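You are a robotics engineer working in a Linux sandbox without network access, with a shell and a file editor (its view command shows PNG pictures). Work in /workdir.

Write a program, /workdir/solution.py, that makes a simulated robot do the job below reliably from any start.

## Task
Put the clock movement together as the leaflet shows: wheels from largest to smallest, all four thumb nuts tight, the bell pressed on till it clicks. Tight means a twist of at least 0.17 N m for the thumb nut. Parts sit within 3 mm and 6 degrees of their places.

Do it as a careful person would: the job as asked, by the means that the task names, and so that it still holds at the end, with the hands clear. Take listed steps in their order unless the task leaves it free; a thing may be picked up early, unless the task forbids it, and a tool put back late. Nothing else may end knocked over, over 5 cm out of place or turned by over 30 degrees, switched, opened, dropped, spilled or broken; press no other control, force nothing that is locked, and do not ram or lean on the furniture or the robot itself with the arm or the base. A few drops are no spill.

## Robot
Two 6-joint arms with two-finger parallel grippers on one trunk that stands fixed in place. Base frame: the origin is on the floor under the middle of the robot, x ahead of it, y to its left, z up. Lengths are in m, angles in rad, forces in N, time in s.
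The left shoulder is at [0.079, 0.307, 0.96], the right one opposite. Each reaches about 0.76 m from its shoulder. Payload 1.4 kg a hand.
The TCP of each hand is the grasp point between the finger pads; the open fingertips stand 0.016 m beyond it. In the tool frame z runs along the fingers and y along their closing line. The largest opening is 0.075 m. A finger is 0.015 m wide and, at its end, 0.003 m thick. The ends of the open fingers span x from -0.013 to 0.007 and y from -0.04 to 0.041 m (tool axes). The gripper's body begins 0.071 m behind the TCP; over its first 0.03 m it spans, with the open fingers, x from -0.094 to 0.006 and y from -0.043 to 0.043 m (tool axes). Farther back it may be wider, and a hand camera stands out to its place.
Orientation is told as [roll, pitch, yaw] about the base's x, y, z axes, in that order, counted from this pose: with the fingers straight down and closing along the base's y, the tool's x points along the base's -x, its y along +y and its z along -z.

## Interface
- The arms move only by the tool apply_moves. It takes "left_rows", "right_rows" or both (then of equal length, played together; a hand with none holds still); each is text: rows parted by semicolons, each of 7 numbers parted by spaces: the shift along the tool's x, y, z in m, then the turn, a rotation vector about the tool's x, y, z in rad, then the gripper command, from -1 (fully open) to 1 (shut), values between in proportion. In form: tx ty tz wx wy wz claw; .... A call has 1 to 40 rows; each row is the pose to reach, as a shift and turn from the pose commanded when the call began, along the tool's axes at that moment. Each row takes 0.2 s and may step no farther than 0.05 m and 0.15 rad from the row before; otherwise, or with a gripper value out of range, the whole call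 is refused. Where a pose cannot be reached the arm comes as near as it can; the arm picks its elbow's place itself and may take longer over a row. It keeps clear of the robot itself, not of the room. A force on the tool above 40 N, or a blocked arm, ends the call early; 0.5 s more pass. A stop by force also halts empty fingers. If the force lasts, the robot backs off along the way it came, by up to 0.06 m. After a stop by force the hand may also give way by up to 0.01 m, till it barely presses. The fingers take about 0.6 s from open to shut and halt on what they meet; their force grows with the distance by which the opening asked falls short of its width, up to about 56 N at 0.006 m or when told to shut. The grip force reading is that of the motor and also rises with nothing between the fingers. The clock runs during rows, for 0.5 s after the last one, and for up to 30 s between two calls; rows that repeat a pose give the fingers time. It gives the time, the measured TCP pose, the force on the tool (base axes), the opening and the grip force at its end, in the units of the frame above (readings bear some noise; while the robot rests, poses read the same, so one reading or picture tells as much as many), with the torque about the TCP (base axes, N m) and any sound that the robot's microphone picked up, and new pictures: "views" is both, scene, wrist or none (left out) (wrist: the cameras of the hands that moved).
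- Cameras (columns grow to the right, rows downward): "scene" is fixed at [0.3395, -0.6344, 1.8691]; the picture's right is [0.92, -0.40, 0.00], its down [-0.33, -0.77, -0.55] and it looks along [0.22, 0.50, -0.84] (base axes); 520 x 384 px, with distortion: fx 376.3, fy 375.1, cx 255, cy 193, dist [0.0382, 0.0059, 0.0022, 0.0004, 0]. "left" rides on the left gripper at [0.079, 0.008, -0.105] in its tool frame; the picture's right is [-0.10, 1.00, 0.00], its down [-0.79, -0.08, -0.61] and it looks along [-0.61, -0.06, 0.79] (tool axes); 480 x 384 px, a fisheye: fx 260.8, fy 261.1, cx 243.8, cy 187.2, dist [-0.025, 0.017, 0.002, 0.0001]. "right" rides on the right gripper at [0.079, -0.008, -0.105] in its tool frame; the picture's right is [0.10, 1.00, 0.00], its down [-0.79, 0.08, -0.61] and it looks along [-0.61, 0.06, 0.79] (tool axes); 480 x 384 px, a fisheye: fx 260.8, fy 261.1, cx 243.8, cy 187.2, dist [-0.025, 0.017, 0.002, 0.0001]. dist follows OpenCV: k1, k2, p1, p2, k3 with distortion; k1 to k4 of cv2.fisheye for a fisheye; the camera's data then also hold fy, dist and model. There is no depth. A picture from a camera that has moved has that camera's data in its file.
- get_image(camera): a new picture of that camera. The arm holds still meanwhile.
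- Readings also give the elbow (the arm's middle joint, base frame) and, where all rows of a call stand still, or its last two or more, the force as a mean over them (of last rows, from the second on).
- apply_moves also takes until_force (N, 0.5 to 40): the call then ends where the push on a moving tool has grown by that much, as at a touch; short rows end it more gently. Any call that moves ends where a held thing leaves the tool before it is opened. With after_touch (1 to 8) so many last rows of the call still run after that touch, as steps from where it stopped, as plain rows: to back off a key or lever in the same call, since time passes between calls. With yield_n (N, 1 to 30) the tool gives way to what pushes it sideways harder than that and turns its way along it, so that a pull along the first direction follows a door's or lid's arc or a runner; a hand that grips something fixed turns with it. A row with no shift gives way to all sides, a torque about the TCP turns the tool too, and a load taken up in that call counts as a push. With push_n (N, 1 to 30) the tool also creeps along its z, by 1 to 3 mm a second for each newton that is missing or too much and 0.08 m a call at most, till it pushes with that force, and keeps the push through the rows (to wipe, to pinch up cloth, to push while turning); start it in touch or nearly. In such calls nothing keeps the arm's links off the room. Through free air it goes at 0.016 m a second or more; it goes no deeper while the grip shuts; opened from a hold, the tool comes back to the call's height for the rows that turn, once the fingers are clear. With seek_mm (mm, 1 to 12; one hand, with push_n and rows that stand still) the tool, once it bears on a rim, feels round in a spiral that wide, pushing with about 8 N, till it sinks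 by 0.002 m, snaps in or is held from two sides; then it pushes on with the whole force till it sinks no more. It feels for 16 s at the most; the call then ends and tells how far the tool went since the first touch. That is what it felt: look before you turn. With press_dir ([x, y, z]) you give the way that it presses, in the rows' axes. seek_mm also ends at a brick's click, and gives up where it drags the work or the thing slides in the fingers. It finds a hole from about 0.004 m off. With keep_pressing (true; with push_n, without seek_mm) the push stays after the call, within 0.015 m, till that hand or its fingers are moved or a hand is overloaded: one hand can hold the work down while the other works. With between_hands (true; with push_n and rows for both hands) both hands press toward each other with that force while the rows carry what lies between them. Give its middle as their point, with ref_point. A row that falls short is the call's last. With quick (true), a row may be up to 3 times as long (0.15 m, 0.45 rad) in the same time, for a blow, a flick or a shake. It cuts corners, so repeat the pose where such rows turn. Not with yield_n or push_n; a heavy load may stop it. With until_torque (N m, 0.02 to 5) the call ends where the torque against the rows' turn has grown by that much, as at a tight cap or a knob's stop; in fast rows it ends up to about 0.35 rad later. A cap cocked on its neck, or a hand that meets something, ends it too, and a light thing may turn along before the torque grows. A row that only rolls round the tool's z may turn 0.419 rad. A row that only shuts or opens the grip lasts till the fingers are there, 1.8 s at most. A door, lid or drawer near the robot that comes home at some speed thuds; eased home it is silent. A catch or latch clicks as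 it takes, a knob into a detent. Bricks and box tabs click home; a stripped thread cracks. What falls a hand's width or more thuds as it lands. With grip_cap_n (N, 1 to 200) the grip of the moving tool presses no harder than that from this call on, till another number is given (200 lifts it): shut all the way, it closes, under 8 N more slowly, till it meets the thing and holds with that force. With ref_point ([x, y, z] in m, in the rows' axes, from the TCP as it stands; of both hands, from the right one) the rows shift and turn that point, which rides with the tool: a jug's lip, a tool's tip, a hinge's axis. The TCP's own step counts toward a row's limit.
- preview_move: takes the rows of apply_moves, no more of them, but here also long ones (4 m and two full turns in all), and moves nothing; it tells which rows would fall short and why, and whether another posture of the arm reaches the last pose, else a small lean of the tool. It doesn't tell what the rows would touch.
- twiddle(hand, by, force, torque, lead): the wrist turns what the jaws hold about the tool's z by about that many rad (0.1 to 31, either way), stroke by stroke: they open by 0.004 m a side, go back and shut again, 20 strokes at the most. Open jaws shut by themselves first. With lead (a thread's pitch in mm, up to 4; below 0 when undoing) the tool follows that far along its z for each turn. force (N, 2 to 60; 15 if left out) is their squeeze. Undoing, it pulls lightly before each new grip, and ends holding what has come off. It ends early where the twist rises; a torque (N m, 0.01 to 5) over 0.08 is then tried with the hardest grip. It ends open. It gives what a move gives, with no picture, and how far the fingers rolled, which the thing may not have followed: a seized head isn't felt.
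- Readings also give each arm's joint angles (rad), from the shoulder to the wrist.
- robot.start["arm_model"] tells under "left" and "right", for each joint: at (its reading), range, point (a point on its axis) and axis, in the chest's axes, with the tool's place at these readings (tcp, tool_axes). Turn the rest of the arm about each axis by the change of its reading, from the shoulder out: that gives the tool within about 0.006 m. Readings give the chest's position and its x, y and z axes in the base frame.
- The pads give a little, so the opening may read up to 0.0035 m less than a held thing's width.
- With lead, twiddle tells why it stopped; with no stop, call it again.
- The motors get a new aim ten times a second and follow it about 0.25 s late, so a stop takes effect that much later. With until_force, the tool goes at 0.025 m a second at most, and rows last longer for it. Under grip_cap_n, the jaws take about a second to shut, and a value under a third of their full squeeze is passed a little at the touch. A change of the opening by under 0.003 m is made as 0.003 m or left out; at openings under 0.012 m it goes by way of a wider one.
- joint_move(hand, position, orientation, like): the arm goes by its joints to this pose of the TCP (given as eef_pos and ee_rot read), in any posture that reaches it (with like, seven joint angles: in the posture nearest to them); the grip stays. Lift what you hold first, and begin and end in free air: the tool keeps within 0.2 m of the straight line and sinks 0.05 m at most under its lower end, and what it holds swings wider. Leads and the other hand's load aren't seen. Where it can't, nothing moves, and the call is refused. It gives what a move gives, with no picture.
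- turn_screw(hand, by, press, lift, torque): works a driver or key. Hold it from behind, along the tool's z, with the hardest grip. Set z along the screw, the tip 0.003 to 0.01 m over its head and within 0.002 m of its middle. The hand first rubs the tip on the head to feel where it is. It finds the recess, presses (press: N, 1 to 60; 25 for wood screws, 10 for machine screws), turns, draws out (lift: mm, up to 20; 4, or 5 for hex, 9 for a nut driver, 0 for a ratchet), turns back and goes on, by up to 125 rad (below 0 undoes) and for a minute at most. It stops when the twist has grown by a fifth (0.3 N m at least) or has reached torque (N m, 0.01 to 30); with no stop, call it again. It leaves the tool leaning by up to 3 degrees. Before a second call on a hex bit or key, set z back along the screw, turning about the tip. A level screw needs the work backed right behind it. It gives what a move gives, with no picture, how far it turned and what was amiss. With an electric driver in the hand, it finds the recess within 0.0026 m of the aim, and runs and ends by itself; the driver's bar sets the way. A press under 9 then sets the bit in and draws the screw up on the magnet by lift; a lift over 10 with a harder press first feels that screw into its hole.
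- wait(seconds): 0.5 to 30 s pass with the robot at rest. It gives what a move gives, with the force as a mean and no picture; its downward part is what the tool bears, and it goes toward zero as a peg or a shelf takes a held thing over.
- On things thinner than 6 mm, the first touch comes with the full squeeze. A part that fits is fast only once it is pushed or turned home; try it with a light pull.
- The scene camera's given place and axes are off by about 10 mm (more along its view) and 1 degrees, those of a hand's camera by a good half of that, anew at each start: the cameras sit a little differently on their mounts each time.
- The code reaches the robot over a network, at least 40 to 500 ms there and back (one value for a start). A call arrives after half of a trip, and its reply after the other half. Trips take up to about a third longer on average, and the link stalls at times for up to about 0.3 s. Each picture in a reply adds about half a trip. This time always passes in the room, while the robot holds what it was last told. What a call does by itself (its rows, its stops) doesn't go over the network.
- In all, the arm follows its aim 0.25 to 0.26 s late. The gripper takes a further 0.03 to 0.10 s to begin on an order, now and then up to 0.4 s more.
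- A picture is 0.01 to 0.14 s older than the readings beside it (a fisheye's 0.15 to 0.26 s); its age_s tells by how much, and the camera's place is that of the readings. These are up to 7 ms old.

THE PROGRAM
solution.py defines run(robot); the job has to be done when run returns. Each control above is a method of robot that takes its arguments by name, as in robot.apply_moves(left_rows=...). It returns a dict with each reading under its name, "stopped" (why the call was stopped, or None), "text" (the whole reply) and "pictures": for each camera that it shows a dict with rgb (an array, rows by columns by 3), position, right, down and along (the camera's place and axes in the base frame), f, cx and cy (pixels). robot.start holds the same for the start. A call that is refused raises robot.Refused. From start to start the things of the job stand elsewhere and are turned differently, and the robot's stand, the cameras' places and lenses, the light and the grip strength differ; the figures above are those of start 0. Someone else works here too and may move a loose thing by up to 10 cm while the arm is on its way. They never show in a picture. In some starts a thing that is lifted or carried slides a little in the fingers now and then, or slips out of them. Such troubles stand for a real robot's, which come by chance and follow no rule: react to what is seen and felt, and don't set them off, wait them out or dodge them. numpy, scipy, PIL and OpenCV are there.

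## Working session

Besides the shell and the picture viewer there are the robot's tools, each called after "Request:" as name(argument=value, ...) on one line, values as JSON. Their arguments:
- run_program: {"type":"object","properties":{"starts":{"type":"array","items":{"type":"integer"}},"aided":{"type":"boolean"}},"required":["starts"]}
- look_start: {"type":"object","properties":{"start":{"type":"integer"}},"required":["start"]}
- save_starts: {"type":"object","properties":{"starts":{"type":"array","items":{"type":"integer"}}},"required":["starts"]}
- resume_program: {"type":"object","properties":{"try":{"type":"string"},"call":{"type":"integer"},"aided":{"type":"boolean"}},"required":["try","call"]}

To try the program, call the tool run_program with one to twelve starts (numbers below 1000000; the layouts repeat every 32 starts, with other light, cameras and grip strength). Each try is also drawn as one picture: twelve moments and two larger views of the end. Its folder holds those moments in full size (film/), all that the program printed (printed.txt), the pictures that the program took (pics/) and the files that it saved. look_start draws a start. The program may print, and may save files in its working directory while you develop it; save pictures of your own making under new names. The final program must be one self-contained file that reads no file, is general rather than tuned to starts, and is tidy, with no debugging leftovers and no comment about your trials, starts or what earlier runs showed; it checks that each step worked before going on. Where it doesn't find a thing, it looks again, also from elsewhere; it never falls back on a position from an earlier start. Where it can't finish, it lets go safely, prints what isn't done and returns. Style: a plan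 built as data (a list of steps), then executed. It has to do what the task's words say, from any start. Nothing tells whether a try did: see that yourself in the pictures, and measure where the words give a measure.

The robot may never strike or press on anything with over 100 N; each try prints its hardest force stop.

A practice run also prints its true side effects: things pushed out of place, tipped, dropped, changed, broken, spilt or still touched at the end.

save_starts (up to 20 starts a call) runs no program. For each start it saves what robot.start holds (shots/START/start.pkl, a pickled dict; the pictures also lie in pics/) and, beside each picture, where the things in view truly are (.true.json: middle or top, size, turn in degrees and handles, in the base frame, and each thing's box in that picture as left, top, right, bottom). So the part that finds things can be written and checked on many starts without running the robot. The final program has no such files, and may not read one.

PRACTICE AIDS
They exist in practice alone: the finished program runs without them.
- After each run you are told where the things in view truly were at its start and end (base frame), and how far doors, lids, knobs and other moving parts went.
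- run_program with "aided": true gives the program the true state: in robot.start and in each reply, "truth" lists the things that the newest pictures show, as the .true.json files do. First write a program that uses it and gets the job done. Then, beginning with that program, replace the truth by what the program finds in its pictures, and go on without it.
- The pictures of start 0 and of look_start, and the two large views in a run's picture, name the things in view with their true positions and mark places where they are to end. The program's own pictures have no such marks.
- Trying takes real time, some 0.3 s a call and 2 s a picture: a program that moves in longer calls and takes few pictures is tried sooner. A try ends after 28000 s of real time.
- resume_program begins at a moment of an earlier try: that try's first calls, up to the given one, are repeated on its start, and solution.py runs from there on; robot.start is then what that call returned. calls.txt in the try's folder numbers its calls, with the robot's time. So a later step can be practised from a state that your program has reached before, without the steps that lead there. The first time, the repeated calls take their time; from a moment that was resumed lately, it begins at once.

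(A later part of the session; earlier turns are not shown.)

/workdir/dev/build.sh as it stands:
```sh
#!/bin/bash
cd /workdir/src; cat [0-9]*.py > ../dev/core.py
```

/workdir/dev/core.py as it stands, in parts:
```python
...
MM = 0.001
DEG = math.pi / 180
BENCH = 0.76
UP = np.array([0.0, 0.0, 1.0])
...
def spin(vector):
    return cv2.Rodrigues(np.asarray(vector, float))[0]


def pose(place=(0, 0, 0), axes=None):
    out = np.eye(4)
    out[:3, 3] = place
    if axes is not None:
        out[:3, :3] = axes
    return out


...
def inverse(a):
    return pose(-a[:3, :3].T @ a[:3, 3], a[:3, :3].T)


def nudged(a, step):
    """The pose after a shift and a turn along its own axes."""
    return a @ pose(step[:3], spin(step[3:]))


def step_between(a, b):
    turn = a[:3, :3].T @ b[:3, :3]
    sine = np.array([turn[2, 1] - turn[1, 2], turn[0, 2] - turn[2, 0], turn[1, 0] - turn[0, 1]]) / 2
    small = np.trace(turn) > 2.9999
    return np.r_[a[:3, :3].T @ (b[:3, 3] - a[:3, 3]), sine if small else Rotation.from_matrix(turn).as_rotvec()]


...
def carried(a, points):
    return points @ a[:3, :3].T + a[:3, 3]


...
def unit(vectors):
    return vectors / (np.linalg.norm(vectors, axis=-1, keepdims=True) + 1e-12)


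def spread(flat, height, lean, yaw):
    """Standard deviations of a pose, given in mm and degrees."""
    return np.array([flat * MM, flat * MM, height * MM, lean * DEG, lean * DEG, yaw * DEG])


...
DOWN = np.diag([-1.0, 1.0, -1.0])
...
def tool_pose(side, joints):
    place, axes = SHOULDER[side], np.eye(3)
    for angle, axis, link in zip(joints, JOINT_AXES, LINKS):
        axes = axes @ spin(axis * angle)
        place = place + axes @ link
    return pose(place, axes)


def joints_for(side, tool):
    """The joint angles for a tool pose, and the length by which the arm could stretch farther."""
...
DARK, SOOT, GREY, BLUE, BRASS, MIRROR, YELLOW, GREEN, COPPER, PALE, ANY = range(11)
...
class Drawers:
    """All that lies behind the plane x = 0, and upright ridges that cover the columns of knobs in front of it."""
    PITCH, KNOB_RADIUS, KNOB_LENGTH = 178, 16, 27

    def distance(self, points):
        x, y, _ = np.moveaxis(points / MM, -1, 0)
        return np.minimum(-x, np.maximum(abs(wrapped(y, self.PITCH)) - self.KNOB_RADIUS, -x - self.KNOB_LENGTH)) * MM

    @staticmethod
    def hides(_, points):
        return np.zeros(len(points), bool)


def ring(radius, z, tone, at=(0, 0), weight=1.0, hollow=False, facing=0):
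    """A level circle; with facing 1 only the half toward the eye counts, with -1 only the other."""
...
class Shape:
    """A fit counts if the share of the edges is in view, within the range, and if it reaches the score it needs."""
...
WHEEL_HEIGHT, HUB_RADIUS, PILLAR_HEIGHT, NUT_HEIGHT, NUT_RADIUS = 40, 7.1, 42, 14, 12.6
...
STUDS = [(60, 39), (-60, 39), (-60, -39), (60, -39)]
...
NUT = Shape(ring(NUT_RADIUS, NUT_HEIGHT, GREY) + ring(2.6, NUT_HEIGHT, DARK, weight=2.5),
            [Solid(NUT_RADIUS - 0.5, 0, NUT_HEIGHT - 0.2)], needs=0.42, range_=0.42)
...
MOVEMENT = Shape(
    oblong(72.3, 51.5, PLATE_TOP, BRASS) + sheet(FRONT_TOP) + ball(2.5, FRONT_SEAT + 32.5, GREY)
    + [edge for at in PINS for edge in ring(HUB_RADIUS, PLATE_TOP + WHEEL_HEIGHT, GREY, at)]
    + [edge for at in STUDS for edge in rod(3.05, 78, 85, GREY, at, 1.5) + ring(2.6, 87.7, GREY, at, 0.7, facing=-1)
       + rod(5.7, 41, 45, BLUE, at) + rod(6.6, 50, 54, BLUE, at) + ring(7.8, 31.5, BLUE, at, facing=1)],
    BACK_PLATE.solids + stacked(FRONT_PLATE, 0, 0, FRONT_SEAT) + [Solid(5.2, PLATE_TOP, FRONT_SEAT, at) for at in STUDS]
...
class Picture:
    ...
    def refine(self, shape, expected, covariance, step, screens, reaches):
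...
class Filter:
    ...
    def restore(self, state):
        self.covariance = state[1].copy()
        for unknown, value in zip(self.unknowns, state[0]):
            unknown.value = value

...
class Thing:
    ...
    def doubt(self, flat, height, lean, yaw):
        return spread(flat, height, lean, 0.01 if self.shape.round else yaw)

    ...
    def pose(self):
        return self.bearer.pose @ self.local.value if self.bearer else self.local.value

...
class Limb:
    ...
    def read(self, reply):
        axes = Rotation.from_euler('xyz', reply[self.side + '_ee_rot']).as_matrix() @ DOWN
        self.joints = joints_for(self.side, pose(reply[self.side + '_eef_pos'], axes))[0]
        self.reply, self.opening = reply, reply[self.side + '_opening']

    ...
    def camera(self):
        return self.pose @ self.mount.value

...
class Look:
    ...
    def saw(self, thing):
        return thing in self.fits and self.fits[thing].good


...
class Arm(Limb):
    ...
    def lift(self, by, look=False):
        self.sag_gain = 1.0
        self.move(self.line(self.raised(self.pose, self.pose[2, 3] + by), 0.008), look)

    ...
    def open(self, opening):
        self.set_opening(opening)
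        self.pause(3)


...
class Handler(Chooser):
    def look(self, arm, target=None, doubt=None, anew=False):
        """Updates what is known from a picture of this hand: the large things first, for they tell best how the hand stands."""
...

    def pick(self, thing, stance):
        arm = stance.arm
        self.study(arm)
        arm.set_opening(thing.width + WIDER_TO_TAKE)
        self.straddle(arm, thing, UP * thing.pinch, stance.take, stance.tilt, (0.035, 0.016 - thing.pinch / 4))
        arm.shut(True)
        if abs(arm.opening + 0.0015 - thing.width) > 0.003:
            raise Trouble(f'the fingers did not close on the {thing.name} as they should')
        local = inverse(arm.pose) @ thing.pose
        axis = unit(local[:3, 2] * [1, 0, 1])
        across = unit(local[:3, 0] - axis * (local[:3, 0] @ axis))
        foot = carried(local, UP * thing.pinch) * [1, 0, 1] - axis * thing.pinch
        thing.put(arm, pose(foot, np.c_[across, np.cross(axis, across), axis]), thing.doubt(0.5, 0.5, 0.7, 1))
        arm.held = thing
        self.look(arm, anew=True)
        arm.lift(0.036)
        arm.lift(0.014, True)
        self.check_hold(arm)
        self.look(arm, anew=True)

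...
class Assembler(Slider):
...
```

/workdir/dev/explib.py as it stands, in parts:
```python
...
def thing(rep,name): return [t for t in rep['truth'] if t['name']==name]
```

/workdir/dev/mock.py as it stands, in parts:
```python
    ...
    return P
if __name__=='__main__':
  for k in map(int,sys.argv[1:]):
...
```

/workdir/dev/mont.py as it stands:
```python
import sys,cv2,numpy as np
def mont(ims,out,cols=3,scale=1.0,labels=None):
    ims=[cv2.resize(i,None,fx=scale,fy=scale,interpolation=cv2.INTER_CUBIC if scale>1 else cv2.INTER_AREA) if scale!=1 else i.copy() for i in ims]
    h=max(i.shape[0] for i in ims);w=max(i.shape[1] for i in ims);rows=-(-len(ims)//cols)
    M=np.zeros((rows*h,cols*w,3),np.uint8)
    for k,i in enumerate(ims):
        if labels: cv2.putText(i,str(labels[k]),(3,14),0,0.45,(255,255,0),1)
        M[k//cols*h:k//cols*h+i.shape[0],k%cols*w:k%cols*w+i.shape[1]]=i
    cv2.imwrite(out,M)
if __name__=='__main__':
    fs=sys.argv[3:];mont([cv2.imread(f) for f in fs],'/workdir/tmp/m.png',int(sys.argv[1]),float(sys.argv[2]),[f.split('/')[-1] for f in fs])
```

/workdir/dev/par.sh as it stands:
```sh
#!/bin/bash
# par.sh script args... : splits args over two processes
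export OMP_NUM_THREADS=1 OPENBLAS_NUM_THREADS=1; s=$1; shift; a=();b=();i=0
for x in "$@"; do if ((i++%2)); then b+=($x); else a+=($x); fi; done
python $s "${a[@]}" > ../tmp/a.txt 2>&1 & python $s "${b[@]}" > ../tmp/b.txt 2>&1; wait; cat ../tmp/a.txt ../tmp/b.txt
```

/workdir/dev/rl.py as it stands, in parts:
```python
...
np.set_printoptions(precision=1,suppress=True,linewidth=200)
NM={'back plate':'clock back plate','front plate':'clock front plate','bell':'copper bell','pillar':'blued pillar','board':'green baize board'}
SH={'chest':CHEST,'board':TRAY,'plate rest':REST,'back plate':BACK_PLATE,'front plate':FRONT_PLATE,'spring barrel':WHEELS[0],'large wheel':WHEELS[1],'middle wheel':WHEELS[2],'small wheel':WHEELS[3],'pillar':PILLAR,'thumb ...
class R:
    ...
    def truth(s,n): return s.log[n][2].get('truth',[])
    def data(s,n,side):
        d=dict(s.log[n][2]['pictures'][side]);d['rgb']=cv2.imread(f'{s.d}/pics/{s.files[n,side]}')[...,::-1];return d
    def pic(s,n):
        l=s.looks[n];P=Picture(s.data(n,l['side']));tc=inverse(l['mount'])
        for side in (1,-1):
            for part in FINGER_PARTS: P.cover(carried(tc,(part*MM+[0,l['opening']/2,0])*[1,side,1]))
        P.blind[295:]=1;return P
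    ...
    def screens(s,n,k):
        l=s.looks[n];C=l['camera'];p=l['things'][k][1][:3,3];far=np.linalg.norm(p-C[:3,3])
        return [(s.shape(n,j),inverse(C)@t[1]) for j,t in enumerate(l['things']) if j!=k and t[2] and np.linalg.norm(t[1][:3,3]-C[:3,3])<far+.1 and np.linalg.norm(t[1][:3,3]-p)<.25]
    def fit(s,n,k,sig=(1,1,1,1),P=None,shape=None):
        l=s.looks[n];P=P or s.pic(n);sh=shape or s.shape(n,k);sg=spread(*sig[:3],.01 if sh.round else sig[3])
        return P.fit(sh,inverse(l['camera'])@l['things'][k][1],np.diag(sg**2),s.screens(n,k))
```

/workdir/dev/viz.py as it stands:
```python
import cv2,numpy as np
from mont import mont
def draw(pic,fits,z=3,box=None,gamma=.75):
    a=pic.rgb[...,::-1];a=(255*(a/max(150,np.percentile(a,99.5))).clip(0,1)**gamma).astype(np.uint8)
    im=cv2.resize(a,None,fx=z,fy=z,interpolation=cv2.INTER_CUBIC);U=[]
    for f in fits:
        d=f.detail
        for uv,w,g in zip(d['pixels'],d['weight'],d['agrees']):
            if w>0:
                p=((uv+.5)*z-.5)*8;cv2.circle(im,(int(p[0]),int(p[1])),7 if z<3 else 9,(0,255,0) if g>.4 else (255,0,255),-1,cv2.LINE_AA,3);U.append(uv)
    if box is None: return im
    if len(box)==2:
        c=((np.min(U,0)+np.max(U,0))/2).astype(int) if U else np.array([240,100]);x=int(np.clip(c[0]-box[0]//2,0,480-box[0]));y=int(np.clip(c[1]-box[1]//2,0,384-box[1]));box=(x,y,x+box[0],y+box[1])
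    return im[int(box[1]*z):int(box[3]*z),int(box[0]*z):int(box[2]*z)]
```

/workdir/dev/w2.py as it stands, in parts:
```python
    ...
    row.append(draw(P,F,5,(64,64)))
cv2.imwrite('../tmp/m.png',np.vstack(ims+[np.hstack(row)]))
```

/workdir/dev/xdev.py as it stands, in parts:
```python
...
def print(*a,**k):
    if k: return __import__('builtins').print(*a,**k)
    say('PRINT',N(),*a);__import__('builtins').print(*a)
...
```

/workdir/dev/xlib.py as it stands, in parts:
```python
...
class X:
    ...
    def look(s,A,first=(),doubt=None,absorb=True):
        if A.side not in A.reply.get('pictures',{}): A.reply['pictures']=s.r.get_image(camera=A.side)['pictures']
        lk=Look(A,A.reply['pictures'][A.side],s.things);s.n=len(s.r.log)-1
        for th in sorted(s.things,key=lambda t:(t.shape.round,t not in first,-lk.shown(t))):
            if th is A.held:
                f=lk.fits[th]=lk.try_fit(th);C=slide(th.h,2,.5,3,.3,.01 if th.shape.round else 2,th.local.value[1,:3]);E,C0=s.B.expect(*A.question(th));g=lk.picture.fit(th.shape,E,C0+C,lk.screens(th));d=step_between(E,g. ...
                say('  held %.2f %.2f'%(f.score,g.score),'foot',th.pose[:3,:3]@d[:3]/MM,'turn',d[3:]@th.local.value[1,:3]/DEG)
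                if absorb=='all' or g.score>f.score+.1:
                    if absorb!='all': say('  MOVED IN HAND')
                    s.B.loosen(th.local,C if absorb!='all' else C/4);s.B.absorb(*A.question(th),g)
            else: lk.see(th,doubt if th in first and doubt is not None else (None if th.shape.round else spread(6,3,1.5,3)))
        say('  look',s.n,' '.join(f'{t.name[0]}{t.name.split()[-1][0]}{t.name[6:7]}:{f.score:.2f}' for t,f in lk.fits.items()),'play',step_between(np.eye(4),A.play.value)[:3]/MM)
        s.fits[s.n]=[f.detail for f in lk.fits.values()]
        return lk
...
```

View /workdir/tmp/m.png

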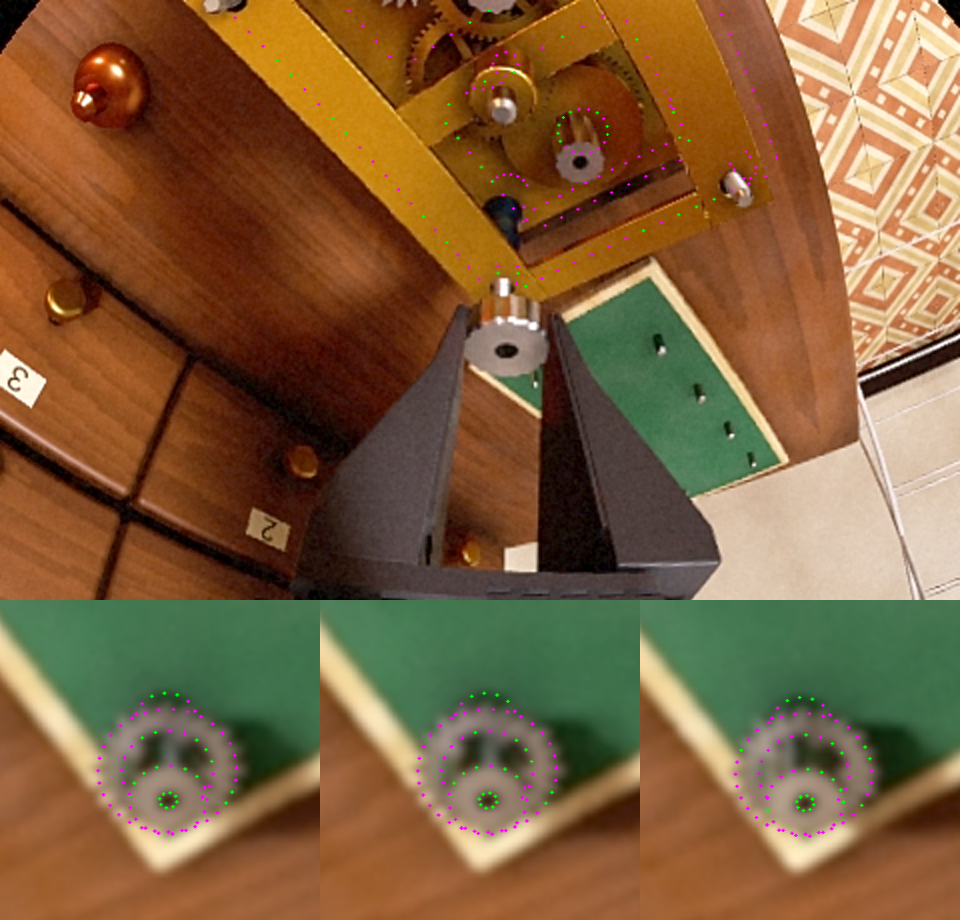

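```bash
cd /workdir/dev; cat > w3.py <<'E'
from rl import *
r=R('019_start65');np.set_printoptions(precision=3)
for n in range(280,289):
    c=r.log[n];o=c[2];T=[t for t in r.truth(n) if 'nut' in t['name']];p=np.array(o['right_eef_pos']);t=min(T,key=lambda t:np.linalg.norm(p-t['centre'])) if T else None
    rows=c[1].get('right_rows','').split(';')
    print(n,c[0],len(rows),'t',o['time'],p,np.array(o['right_joint angles']),'F',o['right_contact_force'],o['right_ft_torque'],t and (np.array(t['centre'])-p)*1000,(o.get('pictures') or {}).get('right',{}).get('age_s'),'elbow',o['right_elbow'])
print(r.log[283][1]['right_rows'][:600])
for n in 281,282,283,284: print(r.looks[n]['offsets']/DEG)
E
python w3.py
```

```text
280 apply_moves 1 t 653.9 [ 0.467 -0.172  0.815] [ 0.304  0.639  0.     1.641  0.579  1.559 -0.028] F [-0.4, -0.7, -2.2] [-0.01, -0.01, -0.01] [  2.6  -2.3 -18.7] 0.24 elbow [0.229, -0.247, 1.172]
281 apply_moves 16 t 658.0 [0.394 0.079 0.938] [ 0.846  0.927  0.     0.637  1.276  1.557 -0.021] F [-2.5, -3.6, -2.0] [0.0, -0.03, -0.04] [  6. -10. -20.] 0.23 elbow [0.2131, -0.1269, 1.1192]
282 apply_moves 12 t 661.4 [0.407 0.095 0.877] [ 0.848  1.148  0.     0.454  1.285  1.559 -0.023] F [3.4, 4.5, -0.8] [-0.04, 0.01, 0.01] [  4.  -10.8 -17.6] 0.234 elbow [0.233, -0.1038, 1.068]
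283 apply_moves 10 t 664.4 [0.413 0.098 0.887] [ 0.845  1.19   0.     0.33   1.339  1.566 -0.024] F [-1.1, -1.1, -0.9] [-0.03, -0.01, 0.04] [ -1.7 -16.8 -24. ] 0.24 elbow [0.236, -0.102, 1.0581]
284 apply_moves 1 t 665.8 [0.413 0.098 0.887] [ 0.845  1.19   0.     0.33   1.339  1.566 -0.024] F [-1.4, -0.9, -0.9] [0.0, 0.01, 0.0] [ -1.7 -16.8 -23.9] 0.245 elbow [0.236, -0.102, 1.0581]
285 apply_moves 1 t 667.2 [0.413 0.098 0.887] [ 0.845  1.19   0.     0.33   1.339  1.566 -0.024] F [-0.8, -1.7, -0.9] [-0.02, -0.01, 0.04] [ -1.7 -16.8 -23.9] 0.246 elbow [0.236, -0.102, 1.0581]
286 apply_moves 1 t 668.2 [0.411 0.096 0.885] [ 0.845  1.18   0.     0.356  1.333  1.564 -0.024] F [-2.5, -3.5, -1.4] [0.0, -0.02, 0.0] [ -1.5 -16.  -23.5] None elbow [0.2351, -0.1019, 1.06]
287 apply_moves 7 t 670.2 [0.393 0.075 0.934] [ 0.845  0.929  0.     0.646  1.285  1.564 -0.024] F [2.8, 2.8, 1.9] [-0.01, 0.02, -0.04] [11.3 -1.8 -6. ] None elbow [0.2141, -0.1269, 1.118]
288 joint_move 1 t 671.1 [0.393 0.076 0.936] [ 0.846  0.925  0.     0.646  1.281  1.566 -0.024] F [0.0, 0.0, -0.1] [-0.02, -0.03, -0.02] [  4.7  -8.9 -19.6] None elbow [0.2129, -0.1271, 1.119]
-0.003755 -0.001403 -0.001652 0.005175 -0.008362 -0.000208 1.000000;0.000869 0.002051 0.004076 0.021673 0.011806 0.009314 1.000000;-0.007684 -0.004470 -0.006768 -0.008749 -0.026441 -0.008922 1.000000;-0.000300 0.001193 0.002657 0.017490 0.006814 0.006977 1.000000;-0.006573 -0.003589 -0.005297 -0.004820 -0.021235 -0.006396 1.000000;-0.001460 0.000331 0.001229 0.013347 0.001789 0.004611 1.000000;-0.005453 -0.002712 -0.003833 -0.000851 -0.016062 -0.003899 1.000000;-0.002612 -0.000534 -0.000208 0.009241 -0.003270 0.002216 1.000000;-0.004323 -0.001838 -0.002377 0.003156 -0.010921 -0.001431 1.000000
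[-0.494  0.179  0.318  4.29   0.621  1.507]
[-0.514  0.018  0.386  4.258  0.537  1.408]
[-0.442  0.188  0.233  4.432  0.681  1.5  ]
[-0.559  0.372  0.075  4.662  0.694  1.457]
```

```bash
cd /workdir/dev; cat > w4.py <<'E'
from rl import *
r=R('019_start65');np.set_printoptions(precision=2)
k=[t[0] for t in r.looks[282]['things']].index('back plate');PL=r.looks[282]['things'][k][1];M=r.looks[282]['mount']
ns=[n for n in r.looks if 273<n<350 and r.looks[n]['side']=='right']
for n in ns:
    l=r.looks[n]
    if not l['things'][k][3]: continue
    P=r.pic(n);o=r.log[n][2];q=np.delete(o['right_joint angles'],2);E=inverse(l['camera'])@PL
    f=max((P.fit(MOVEMENT,nudged(E,s),np.diag(spread(5,5,1.5,1.5)**2),r.screens(n,k)) for s in [np.zeros(6)]+([np.array([-.006,.006,.006,0,0,0]),np.array([.006,-.006,.006,0,0,0])] if n in(283,284) else [])),key=lambda f:f.score)
    T=PL@inverse(f.pose)@inverse(M);qt=joints_for('right',T)[0];d=step_between(tool_pose('right',q),T)
    print(n,'%.2f'%f.score,q,'d',d[:3]/MM,d[3:]/DEG)
E
python w4.py
```

```text
274 0.67 [ 0.31  0.52  1.34  0.97  1.57 -0.02] d [  19.73  173.96 -163.55] [-91.02   2.9   -1.13]
281 0.69 [ 0.85  0.93  0.64  1.28  1.56 -0.02] d [  16.74  166.94 -159.02] [-89.89   3.4   -2.17]
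282 0.44 [ 0.85  1.15  0.45  1.28  1.56 -0.02] d [  17.33  163.35 -161.  ] [-89.84   1.51  -2.24]
283 0.57 [ 0.84  1.19  0.33  1.34  1.57 -0.02] d [  27.43  169.18 -161.31] [-89.79   2.86  -2.5 ]
284 0.56 [ 0.84  1.19  0.33  1.34  1.57 -0.02] d [  28.05  165.79 -161.21] [-89.05   2.29  -2.21]
312 0.63 [ 0.84  0.9   0.71  1.15  1.56 -0.02] d [  17.72  168.2  -158.29] [-89.68   3.22  -1.99]
313 0.57 [ 0.85  1.02  0.67  1.13  1.56 -0.03] d [  17.88  168.26 -159.92] [-89.67   2.77  -2.48]
314 0.52 [ 0.85  1.03  0.64  1.14  1.57 -0.02] d [  19.07  167.83 -160.75] [-89.06   2.19  -2.46]Traceback (most recent call last):
  File "/workdir/dev/w4.py", line 8, in <module>
    P=r.pic(n);o=r.log[n][2];q=np.delete(o['right_joint angles'],2);E=inverse(l['camera'])@PL
                                         ~^^^^^^^^^^^^^^^^^^^^^^
KeyError: 'right_joint angles'
```

```bash
cd /workdir/dev; python - <<'E'
s=open('w4.py').read()
s=s.replace("q=np.delete(o['right_joint angles'],2);","o=o if 'right_eef_pos' in o else r.log[n-1][2];q=joints_for('right',pose(o['right_eef_pos'],Rotation.from_euler('xyz',o['right_ee_rot']).as_matrix()@DOWN))[0];")
s=s.replace("print(n,'%.2f'%f.score,q,'d',d[:3]/MM,d[3:]/DEG)","print(n,'%.2f'%f.score,q,'d',(d[:3]/MM).round(1),(d[3:]/DEG).round(1),np.array(o['right_joint angles'])[[1,3,4]])")
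open('w4.py','w').write(s)
E
python w4.py
```

```text
274 0.67 [ 0.31  0.52  1.35  0.97 -0.   -0.02] d [22.2 -1.8  6.4] [-1.   3.4  2.1] [0.52 1.34 0.97]
281 0.69 [ 0.85  0.92  0.64  1.27 -0.01 -0.02] d [20.5 -5.8 -0.4] [0.  4.9 1.9] [0.93 0.64 1.28]
282 0.44 [ 0.85  1.15  0.45  1.28 -0.01 -0.02] d [21.2 -3.8 -4.8] [0.1 3.7 0.7] [1.15 0.45 1.28]
283 0.57 [ 0.85  1.19  0.34  1.33 -0.01 -0.02] d [31.6 -3.6  0.6] [0.2 4.8 1.7] [1.19 0.33 1.34]
284 0.56 [ 0.85  1.19  0.34  1.33 -0.01 -0.02] d [32.1 -3.7 -2.9] [0.9 4.3 1.5] [1.19 0.33 1.34]
312 0.63 [ 0.84  0.9   0.71  1.15 -0.01 -0.02] d [21.2 -6.3 -0.1] [0.2 4.5 2. ] [0.9  0.71 1.15]
313 0.57 [ 0.85  1.02  0.67  1.13 -0.01 -0.03] d [22.2 -5.2 -0. ] [0.3 4.9 1.8] [1.02 0.67 1.13]
314 0.52 [ 0.85  1.03  0.64  1.14 -0.01 -0.02] d [22.9 -3.9 -0.1] [0.9 4.2 1.1] [1.03 0.64 1.14]
319 0.54 [ 0.85  1.03  0.63  1.14  0.01 -0.02] d [22.2 -4.8 -1.9] [0.8 4.4 1. ] [1.03 0.63 1.14]
322 0.57 [ 0.85  1.03  0.62  1.15  0.   -0.01] d [22.5 -4.3 -2.3] [0.9 4.4 0.9] [1.03 0.63 1.15]
328 0.57 [ 0.85  1.07  0.62  1.16  0.   -0.01] d [22.1 -4.8 -4.7] [1.  4.3 1.6] [1.07 0.62 1.16]
330 0.52 [ 0.85  1.02  0.66  1.13 -0.   -0.02] d [22.1 -2.5 -1.6] [0.7 4.3 0.6] [1.02 0.65 1.13]
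335 0.54 [ 0.85  1.04  0.64  1.13  0.01 -0.01] d [22.6 -3.4 -2.8] [1.  3.9 0.9] [1.04 0.64 1.13]
340 0.53 [ 0.85  1.04  0.62  1.15  0.01 -0.01] d [22.3 -3.4 -1.9] [0.9 4.6 0.6] [1.04 0.61 1.15]
345 0.57 [ 0.85  1.08  0.62  1.14  0.01 -0.01] d [22.3 -5.1 -3.7] [1.1 4.1 1.3] [1.08 0.62 1.14]
347 0.55 [ 0.85  1.05  0.68  1.1   0.01 -0.01] d [22.6 -5.2 -3.9] [1.2 4.4 1.6] [1.05 0.68 1.1 ]
```

```bash
cd /workdir; python - <<'E'
s=open('src/70_handle.py').read()
old=s[s.index("        local = inverse(arm.pose) @ thing.pose\n"):s.index("        self.look(arm, anew=True)\n        arm.lift(0.036)")]
s=s.replace(old,"        self.take_over(arm, thing)\n")
s=s.replace("    def pick(self, thing, stance):","    @staticmethod\n    def take_over(arm, thing):\n        \"\"\"From now on the hand bears the thing, which the pads have squared up between them.\"\"\"\n"+old+"\n    def pick(self, thing, stance):")
open('src/70_handle.py','w').write(s)
E
cd dev; ./build.sh; cat > rp.py <<'E'
"""replay the looks of a step through the present filter; compare held thing with the truth"""
from rl import *
import core,sys
class Fake:
    Refused=Exception
    def __init__(s,r):
        s.start=dict(r.log[0][2]);s.start['pictures']={k:dict(v) for k,v in s.start['pictures'].items()}
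def setup(r,st):
    job=Assembler(Fake(r));allt=list(job.things);job.belief.restore(st['belief'])
    for t,(b,f) in zip(allt,st['things']): t.bearer=None if b is None else getattr(job,b) if isinstance(b,str) else allt[b];t.found=f
    for a,d in zip(job.arms,st['arms']): a.__dict__.update(d)
    if st['closed']: job.plate.shape=core.MOVEMENT;job.things[:]=[t for t in job.things if t not in (job.front,*job.wheels,*job.pillars)]
    return job
def feed(r,job,n):
    l=r.looks[n];arm=getattr(job,l['side']);m=n
    while 'time' not in r.log[m][2] or l['side']+'_eef_pos' not in r.log[m][2]: m-=1
    o=dict(r.log[m][2]);o['pictures']={l['side']:r.data(n,l['side'])};arm.read(o);return arm
def rel(r,n,job,th):
    T=r.truth(n);P=[t for t in T if t['name']=='clock back plate'];L=[t for t in T if t['name']==NM.get(th.name,th.name)]
    if not P or not L: return None
    t=min(L,key=lambda t:np.linalg.norm(th.place+UP*.01-t['centre']));P=P[0]
    h={'thumb nut':.007,'pillar':.021,'bell':.014}.get(th.name,.02);mid=carried(th.pose,UP*h)
    return (mid-carried(job.plate.pose,UP*.0435))-(np.array(t['centre'])-P['centre']+[0,0,-.0005]),t['tilt']
def episodes(r,steps):
    ends=[s['n'] for k,s in r.states[1:]]+[10**6]
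    for (k,st),end in zip(r.states,ends):
        if k in steps: yield k,st,[n for n in r.looks if st['n']<n<=end]
def replay(r,k,st,ns,most=3):
    job=setup(r,st);out=[];held=0
    first=[n for n in ns if r.looks[n]['held'] is not None][0];th=job.things[r.looks[first]['held']]
    for n in ns:
        arm=feed(r,job,n)
        if r.looks[n]['held'] is None:
            if held: break
            job.look(arm,th,th.doubt(3,.2,.1,1.5))
        else:
            if not held: job.take_over(arm,th);arm.held=th
            held+=1
            lk=job.look(arm,anew=True) if held<3 else job.look(arm,job.plate,job.plate.doubt(3,.2,.1,1.5))
            e=rel(r,n,job,th)
            if held>3 and e is not None and lk.saw(job.plate):
                u=unit(th.place-arm.camera[:3,3]);v=unit(np.cross(UP,u));out.append([e[0]@u/MM,e[0]@v/MM,e[0]@np.cross(u,v)/MM,e[1]-math.acos(min(1,th.pose[2,2]))/DEG,lk.fits[th].score*100,math.acos(-u[2])/DEG])
                if len(out)>=most: break
    return np.mean(out,0) if out else None
def report(names,steps=(12,13,14,15)):
    A=[]
    for nm in names:
        r=R(nm)
        for k,st,ns in episodes(r,steps):
            e=replay(r,k,st,ns)
            if e is not None: A.append(e)
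    A=np.array(A);print('range',A[:,0],'rms',np.sqrt((A[:,:3]**2).mean(0)));return A
if __name__=='__main__':
    print(report(sys.argv[1:]))
E
time ./par.sh rp.py 019_start65 019_start84
```

```text
range [-1.6  2.1 -0.3  0.1] rms [1.3 1.  1.1]
[[-1.6 -1.3  1.6  2.2 68.5 42.8]
 [ 2.1  1.6 -1.2 -0.4 68.3 40.8]
 [-0.3 -0.3  0.9 -0.2 67.4 38.5]
 [ 0.1  0.4 -0.5  1.4 77.4 43.2]]
range [-6.2 -2.1  1.1  3.6] rms [3.8 1.6 1.9]
[[-6.2 -0.7 -2.7  2.6 68.4 60.7]
 [-2.1 -2.7 -0.6  0.3 67.2 59. ]
 [ 1.1  1.6  1.5  0.2 77.6 40. ]
 [ 3.6 -0.6  2.1  0.6 65.4 40.9]]
real	0m9.173s
user	0m17.120s
sys	0m0.583s
```

```bash
cd /workdir/dev; python - <<'E'
s=open('rp.py').read()
s=s.replace("return (mid-carried(job.plate.pose,UP*.0435))-(np.array(t['centre'])-P['centre']+[0,0,-.0005]),t['tilt']",
"PP=job.plate.pose;true=spin(-UP*P['yaw']*DEG)@(np.array(t['centre'])-[*P['centre'][:2],BENCH])\n    return mid-carried(PP,true),t['tilt']")
s=s.replace("most=3","most=4")
open('rp.py','w').write(s)
E
cat > w5.py <<'E'
from rp import *
def nut(top=.3,hole=2.5,extra=(),R=NUT_RADIUS,split=False):
    e=ring(R,14,GREY,facing=1)+ring(R,14,GREY,facing=-1) if split else ring(R,14,GREY)
    for x in e: x.slack=top
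    return Shape(e+ring(2.6,14,DARK,weight=hole)+list(extra),NUT.solids,needs=.42,range_=.42)
def sl(es,s):
    for e in es: e.slack=s
    return es
V={'base':lambda:nut(),'slack1':lambda:nut(1.),'split1':lambda:nut(1.,split=True),'foot':lambda:nut(1.,extra=sl(ring(12.4,.5,ANY,facing=1,weight=.5),.7)),'R12.2':lambda:nut(1.,R=12.2),'slack3':lambda:nut(3.)}
for v in sys.argv[1:]:
    core.NUT=V[v]();print(v,end=' ');A=report(['019_start65','019_start84']);print('   lat',A[:,1],A[:,2],'tilt',A[:,3])
E
time ./par.sh w5.py base slack1 split1 foot R12.2 slack3
```

```text
base range [-1.6  3.6 -1.7  0.2 -5.3 -2.1  1.1  2. ] rms [2.6 0.8 1.1]
   lat [-0.3  0.6  0.1 -1.7  0.5 -0.2  0.2 -1.2] [ 1.5 -0.3  0.2 -0.8 -1.9 -0.7  1.6  0.3] tilt [ 2.2 -0.4  0.1  1.4  2.3  0.6  0.   0.6]
split1 range [-1.   3.1 -1.1  0.4 -4.8 -0.9  1.6  2.5] rms [2.4 0.8 1.1]
   lat [-0.3  0.4  0.  -1.7  0.6 -0.2  0.2 -1.2] [ 1.3 -0.1  0.2 -0.5 -2.  -0.4  1.7  0.2] tilt [ 0.5 -0.6 -0.  -0.3  1.8  1.   0.6  1.3]
R12.2 range [-1.9  2.9 -1.5 -0.2 -5.1 -1.6  1.   2. ] rms [2.4 0.8 1.1]
   lat [-0.2  0.5  0.1 -1.7  0.6 -0.2 -0.  -1.2] [ 1.3 -0.4  0.2 -0.8 -2.  -0.7  1.4 -0. ] tilt [ 1.8 -0.3 -0.   0.1  2.6 -0.   0.6 -0. ]
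slack1 range [-2.3  3.2 -1.3 -0.2 -4.9 -2.2  1.4  1.8] rms [2.5 0.8 1. ]
   lat [-0.1  0.6  0.1 -1.7  0.5 -0.2  0.2 -1.1] [ 1.  -0.3  0.2 -0.8 -2.  -0.6  1.4  0.2] tilt [ 2.  -0.9  0.3  0.3  2.7  0.6  0.8  1.4]
foot range [-2.   3.1 -1.2 -0.3 -4.9 -1.7  1.1  1.7] rms [2.4 0.8 1. ]
   lat [-0.1  0.6  0.1 -1.7  0.6 -0.2 -0.  -1.1] [ 1.1 -0.3  0.2 -0.8 -2.  -0.6  1.3 -0. ] tilt [ 2.4 -0.8  0.2  0.6  2.7  0.5  0.8  0.8]
slack3 range [-1.7  3.1 -1.2 -0.4 -4.8 -2.1  1.1  1.9] rms [2.4 0.8 1. ]
   lat [-0.2  0.6  0.1 -1.7  0.6 -0.2 -0.  -1.2] [ 1.3 -0.3  0.2 -0.7 -2.  -0.6  1.3  0.1] tilt [ 1.6 -1.   0.5  0.   2.5  0.9  0.3  1.2]
real	0m59.242s
user	1m55.633s
sys	0m1.141s
```

```bash
cd /workdir/dev; cat > w6.py <<'E'
from rl import *
import re,sys
for nm in sys.argv[1:]:
    r=R(nm);print(nm)
    for line in open(r.d+'/log.txt'):
        m=re.match(r'\s+SINK (\d+) (\S+) F \[(.*)\]',line)
        if not m or int(m[1])+1 not in r.looks: continue
        n=int(m[1])+1;l=r.looks[n]
        if l['held'] is None: continue
        name,TP=l['things'][l['held']][:2];PP=[t[1] for t in l['things'] if t[0]=='back plate'][0]
        T=r.truth(n);P=[t for t in T if t['name']=='clock back plate'];L=[t for t in T if t['name']==NM.get(name,name)]
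        if not P or not L or name not in('thumb nut',): continue
        P=P[0];t=min(L,key=lambda t:np.linalg.norm(TP[:3,3]+UP*.01-t['centre']))
        true=spin(-UP*P['yaw']*DEG)@(np.array(t['centre'])-[*P['centre'][:2],BENCH])/MM-[0,0,7];est=carried(inverse(PP),TP[:3,3]+TP[:3,2]*.007)/MM-[0,0,7]
        st=min(np.array([[60.1,39.6],[-60.1,39.6],[-60.1,-39.6],[60.1,-39.6]]),key=lambda s:np.linalg.norm(s-true[:2]))
        u=PP[:3,:3].T@unit(TP[:3,3]-l['camera'][:3,3]);h=unit(u[:2]);Rm=np.array([h,[-h[1],h[0]]])
        print(n,'phi %.0f'%(math.acos(-u[2])/DEG),'F',m[3].split()[-1],'true',Rm@(true[:2]-st),'%.1f'%true[2],'tilt',t['tilt'],'| est',Rm@(est[:2]-st),'%.1f'%est[2],'| slid to true z %.1f'%((Rm@(est[:2]-st))[0]+(true[2]-est[2])/u[2]*np.hypot(*u[:2])))
E
python w6.py 019_start65 019_start84
```

```text
019_start65
328 phi 43 F 0.6 true [-2.9  0. ] 87.0 tilt 1 | est [-2.6  0.9] 86.1 | slid to true z -3.4
345 phi 43 F -0.1 true [ 0.4 -1.3] 82.0 tilt 0 | est [ 0.5 -0.9] 80.4 | slid to true z -1.0
491 phi 39 F 1.6 true [-0.5  0.3] 86.0 tilt 1 | est [1.7 0.8] 82.3 | slid to true z -1.3
645 phi 37 F 3.2 true [ 0.4 -0.4] 82.0 tilt 0 | est [-1.1 -0.1] 83.2 | slid to true z -0.3
818 phi 40 F 1.8 true [0.1 0.5] 82.0 tilt 0 | est [-0.1 -0.8] 81.2 | slid to true z -0.8
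019_start84
458 phi 60 F 1.7 true [6.6 0.1] 87.0 tilt 4 | est [1.3 0.9] 87.6 | slid to true z 2.3
469 phi 61 F 0.9 true [6.6 0.1] 87.0 tilt 4 | est [1.5 0.9] 87.7 | slid to true z 2.8
482 phi 61 F 2.5 true [9.4 0.6] 82.0 tilt 5 | est [4.2 0.7] 83.3 | slid to true z 6.5
523 phi 61 F 2.4 true [4.4 0.3] 87.0 tilt 4 | est [1.9 0.6] 86.8 | slid to true z 1.5
538 phi 61 F 2.9 true [3.  0.1] 87.0 tilt 6 | est [0.4 0.5] 86.6 | slid to true z -0.3
550 phi 61 F 4. true [ 5.2 -0.1] 86.0 tilt 8 | est [2.4 0.4] 86.3 | slid to true z 3.0
567 phi 60 F 0.9 true [-0.6  0.1] 82.0 tilt 0 | est [-2.4 -0.3] 81.1 | slid to true z -4.0
742 phi 58 F 3.1 true [ 3.1 -0.7] 87.0 tilt 2 | est [ 1.  -0.8] 87.6 | slid to true z 2.0
760 phi 58 F 2.8 true [ 3.9 -1.3] 87.0 tilt 2 | est [ 2.1 -1.2] 87.8 | slid to true z 3.4
769 phi 58 F 5.8 true [ 5.3 -1.3] 87.0 tilt 2 | est [ 2.6 -0.8] 87.8 | slid to true z 3.9
784 phi 57 F 0.6 true [-0.5 -0.3] 82.0 tilt 0 | est [-2.7  0. ] 82.5 | slid to true z -2.0
948 phi 39 F 1.5 true [-0.2 -0.5] 82.0 tilt 0 | est [ 1.5 -0.6] 82.3 | slid to true z 1.7
1090 phi 40 F 2.8 true [-2.1  1.4] 87.0 tilt 3 | est [-0.9  0.3] 85.7 | slid to true z -2.0
1102 phi 40 F 4.8 true [-2.2  1.4] 87.0 tilt 3 | est [ 0.1 -0.3] 85.0 | slid to true z -1.5
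1118 phi 40 F 0. true [-0.1  0.5] 85.0 tilt 3 | est [ 2.3 -0.5] 82.4 | slid to true z 0.2
```

```bash
cd /workdir/dev; cat > w7.py <<'E'
from rl import *
r=R('019_start84');ims=[]
k=[t[0] for t in r.looks[451]['things']].index('back plate')
for n in 449,450,451,458,469,510,523,735,742,942,1084,1090:
    l=r.looks[n];P=r.pic(n);E=inverse(l['camera'])@l['things'][k][1]
    f0=r.fit(n,k,(.2,.2,.05,.05),P);f=r.fit(n,k,(3,3,2,2),P);d=step_between(E,f.pose)
    h=l['things'][l['held']][1];st=min(STUDS,key=lambda s:np.linalg.norm(carried(l['things'][k][1],np.array([*s,87])*MM)-h[:3,3]));p=np.array([*st,87])*MM
    print(n,'%.2f %.2f'%(f0.score,f.score),'shown %.2f'%f.shown,'turn',d[3:]/DEG,'stud moves (cam)',(carried(f.pose,p)-carried(E,p))/MM,'sig',np.sqrt(np.diag(np.linalg.inv(f.information)))/[MM,MM,MM,DEG,DEG,DEG])
    if n in(451,):ims+=[draw(P,[f],3,(130,0,480,200))]
cv2.imwrite('../tmp/m.png',np.vstack(ims))
E
python w7.py
```

```text
449 0.52 0.58 shown 0.55 turn [ 1.   0.4 -0.5] stud moves (cam) [ 0.7  0.2 -0.2] sig [0.2 0.2 0.3 0.2 0.1 0.1]
450 0.48 0.53 shown 0.56 turn [ 0.8 -0.2  0.2] stud moves (cam) [0.4 0.6 0.3] sig [0.2 0.2 0.2 0.1 0.1 0.1]
451 0.56 0.56 shown 0.56 turn [ 0.6 -0.1  0. ] stud moves (cam) [0.4 0.4 0.3] sig [0.2 0.2 0.2 0.1 0.1 0.1]
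458 0.47 0.55 shown 0.54 turn [ 0.6 -0.2  0.3] stud moves (cam) [0.5 0.3 0.5] sig [0.2 0.2 0.2 0.1 0.1 0.1]
469 0.52 0.53 shown 0.54 turn [ 0.6 -0.3  0.4] stud moves (cam) [0.4 0.4 0.4] sig [0.2 0.2 0.2 0.1 0.1 0.1]
510 0.54 0.55 shown 0.55 turn [ 0.3 -0.4  0.5] stud moves (cam) [0.1 0.2 0.4] sig [0.2 0.2 0.2 0.1 0.1 0.1]
523 0.53 0.53 shown 0.53 turn [ 0.6 -0.3  0.4] stud moves (cam) [0.4 0.5 0.5] sig [0.2 0.2 0.2 0.1 0.1 0.1]
735 0.53 0.53 shown 0.39 turn [-1.  -0.6  0.6] stud moves (cam) [ 0.1 -0.   0.3] sig [0.2 0.2 0.2 0.1 0.1 0.1]
742 0.49 0.53 shown 0.38 turn [-1.  -0.4  0.4] stud moves (cam) [0.1 0.2 0. ] sig [0.1 0.2 0.2 0.1 0.1 0.1]
942 0.60 0.61 shown 0.49 turn [-0.9  0.4  0. ] stud moves (cam) [-0.2 -0.8 -0.3] sig [0.3 0.2 0.3 0.2 0.1 0.1]
1084 0.62 0.64 shown 0.52 turn [-0.6 -0.4  0.4] stud moves (cam) [-0.   0.4 -1.5] sig [0.2 0.3 0.3 0.2 0.1 0.1]
1090 0.62 0.63 shown 0.51 turn [-0.3 -0.5  0.2] stud moves (cam) [ 0.   0.4 -1.1] sig [0.2 0.3 0.3 0.2 0.1 0.1]
```

View /workdir/tmp/m.png

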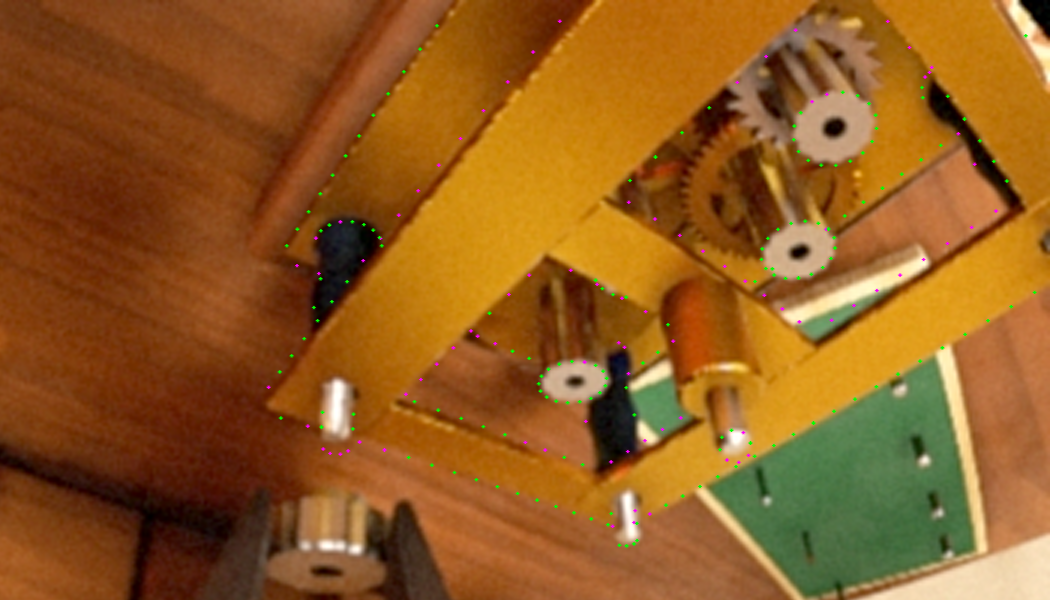

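```bash
cd /workdir/dev; cat > w8.py <<'E'
from rl import *
r=R('019_start84');ims=[]
k=[t[0] for t in r.looks[451]['things']].index('back plate')
rng=np.random.default_rng(0)
for n in 451,523:
    l=r.looks[n];P=r.pic(n);E=inverse(l['camera'])@l['things'][k][1];C=np.diag(spread(3,3,2,2)**2);S=r.screens(n,k);res=[]
    p=np.array([-60,39,87])*MM
    for i in range(60):
        st=rng.normal(size=6)*spread(2,2,1.2,1.2)
        f=P.refine(MOVEMENT,E,C,st,S,(6,4,3,2,2));res.append((f.score,f))
    res.sort(key=lambda x:-x[0])
    for s,f in res[:24:4]: print(n,'%.3f'%s,step_between(E,f.pose)/[MM,MM,MM,DEG,DEG,DEG],(carried(f.pose,p)-carried(E,p))/MM)
    ims+=[draw(P,[res[0][1]],3,(130,0,480,190))]
cv2.imwrite('../tmp/m.png',np.vstack(ims))
E
python w8.py
```

```text
451 0.571 [ 0.1  0.3 -0.3  0.4 -0.2  0. ] [ 0.2 -0.   0.3]
451 0.567 [ 0.2  0.4 -0.2  0.5 -0.2  0.1] [0.3 0.1 0.3]
451 0.562 [ 0.5  0.4 -0.1  0.3 -0.1  0.1] [ 0.2 -0.1 -0.2]
451 0.557 [ 0.6  0.3  0.  -0.  -0.   0.2] [ 0.1 -0.2 -0.4]
451 0.555 [-0.1  0.6 -0.   0.8 -0.1  0. ] [0.4 0.6 0.2]
451 0.553 [-0.1  0.7 -0.   0.8 -0.1  0. ] [0.4 0.6 0.2]
523 0.598 [ 1.6 -0.2  1.  -1.  -0.9  0.8] [-0.6 -0.6  0.4]
523 0.533 [ 1.1  0.9  0.5  0.4 -0.6  0.3] [-0.1  0.1  0. ]
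523 0.531 [ 0.9  0.8  0.4  0.4 -0.7  0.9] [0.4 0.4 0.9]
523 0.530 [ 0.4  0.7  0.2  0.6 -0.3  0.4] [0.4 0.5 0.5]
523 0.529 [ 0.7  0.8  0.3  0.4 -0.4  0.3] [0.  0.2 0.1]
523 0.528 [ 0.4  0.7  0.2  0.6 -0.3  0.4] [0.4 0.5 0.4]
```

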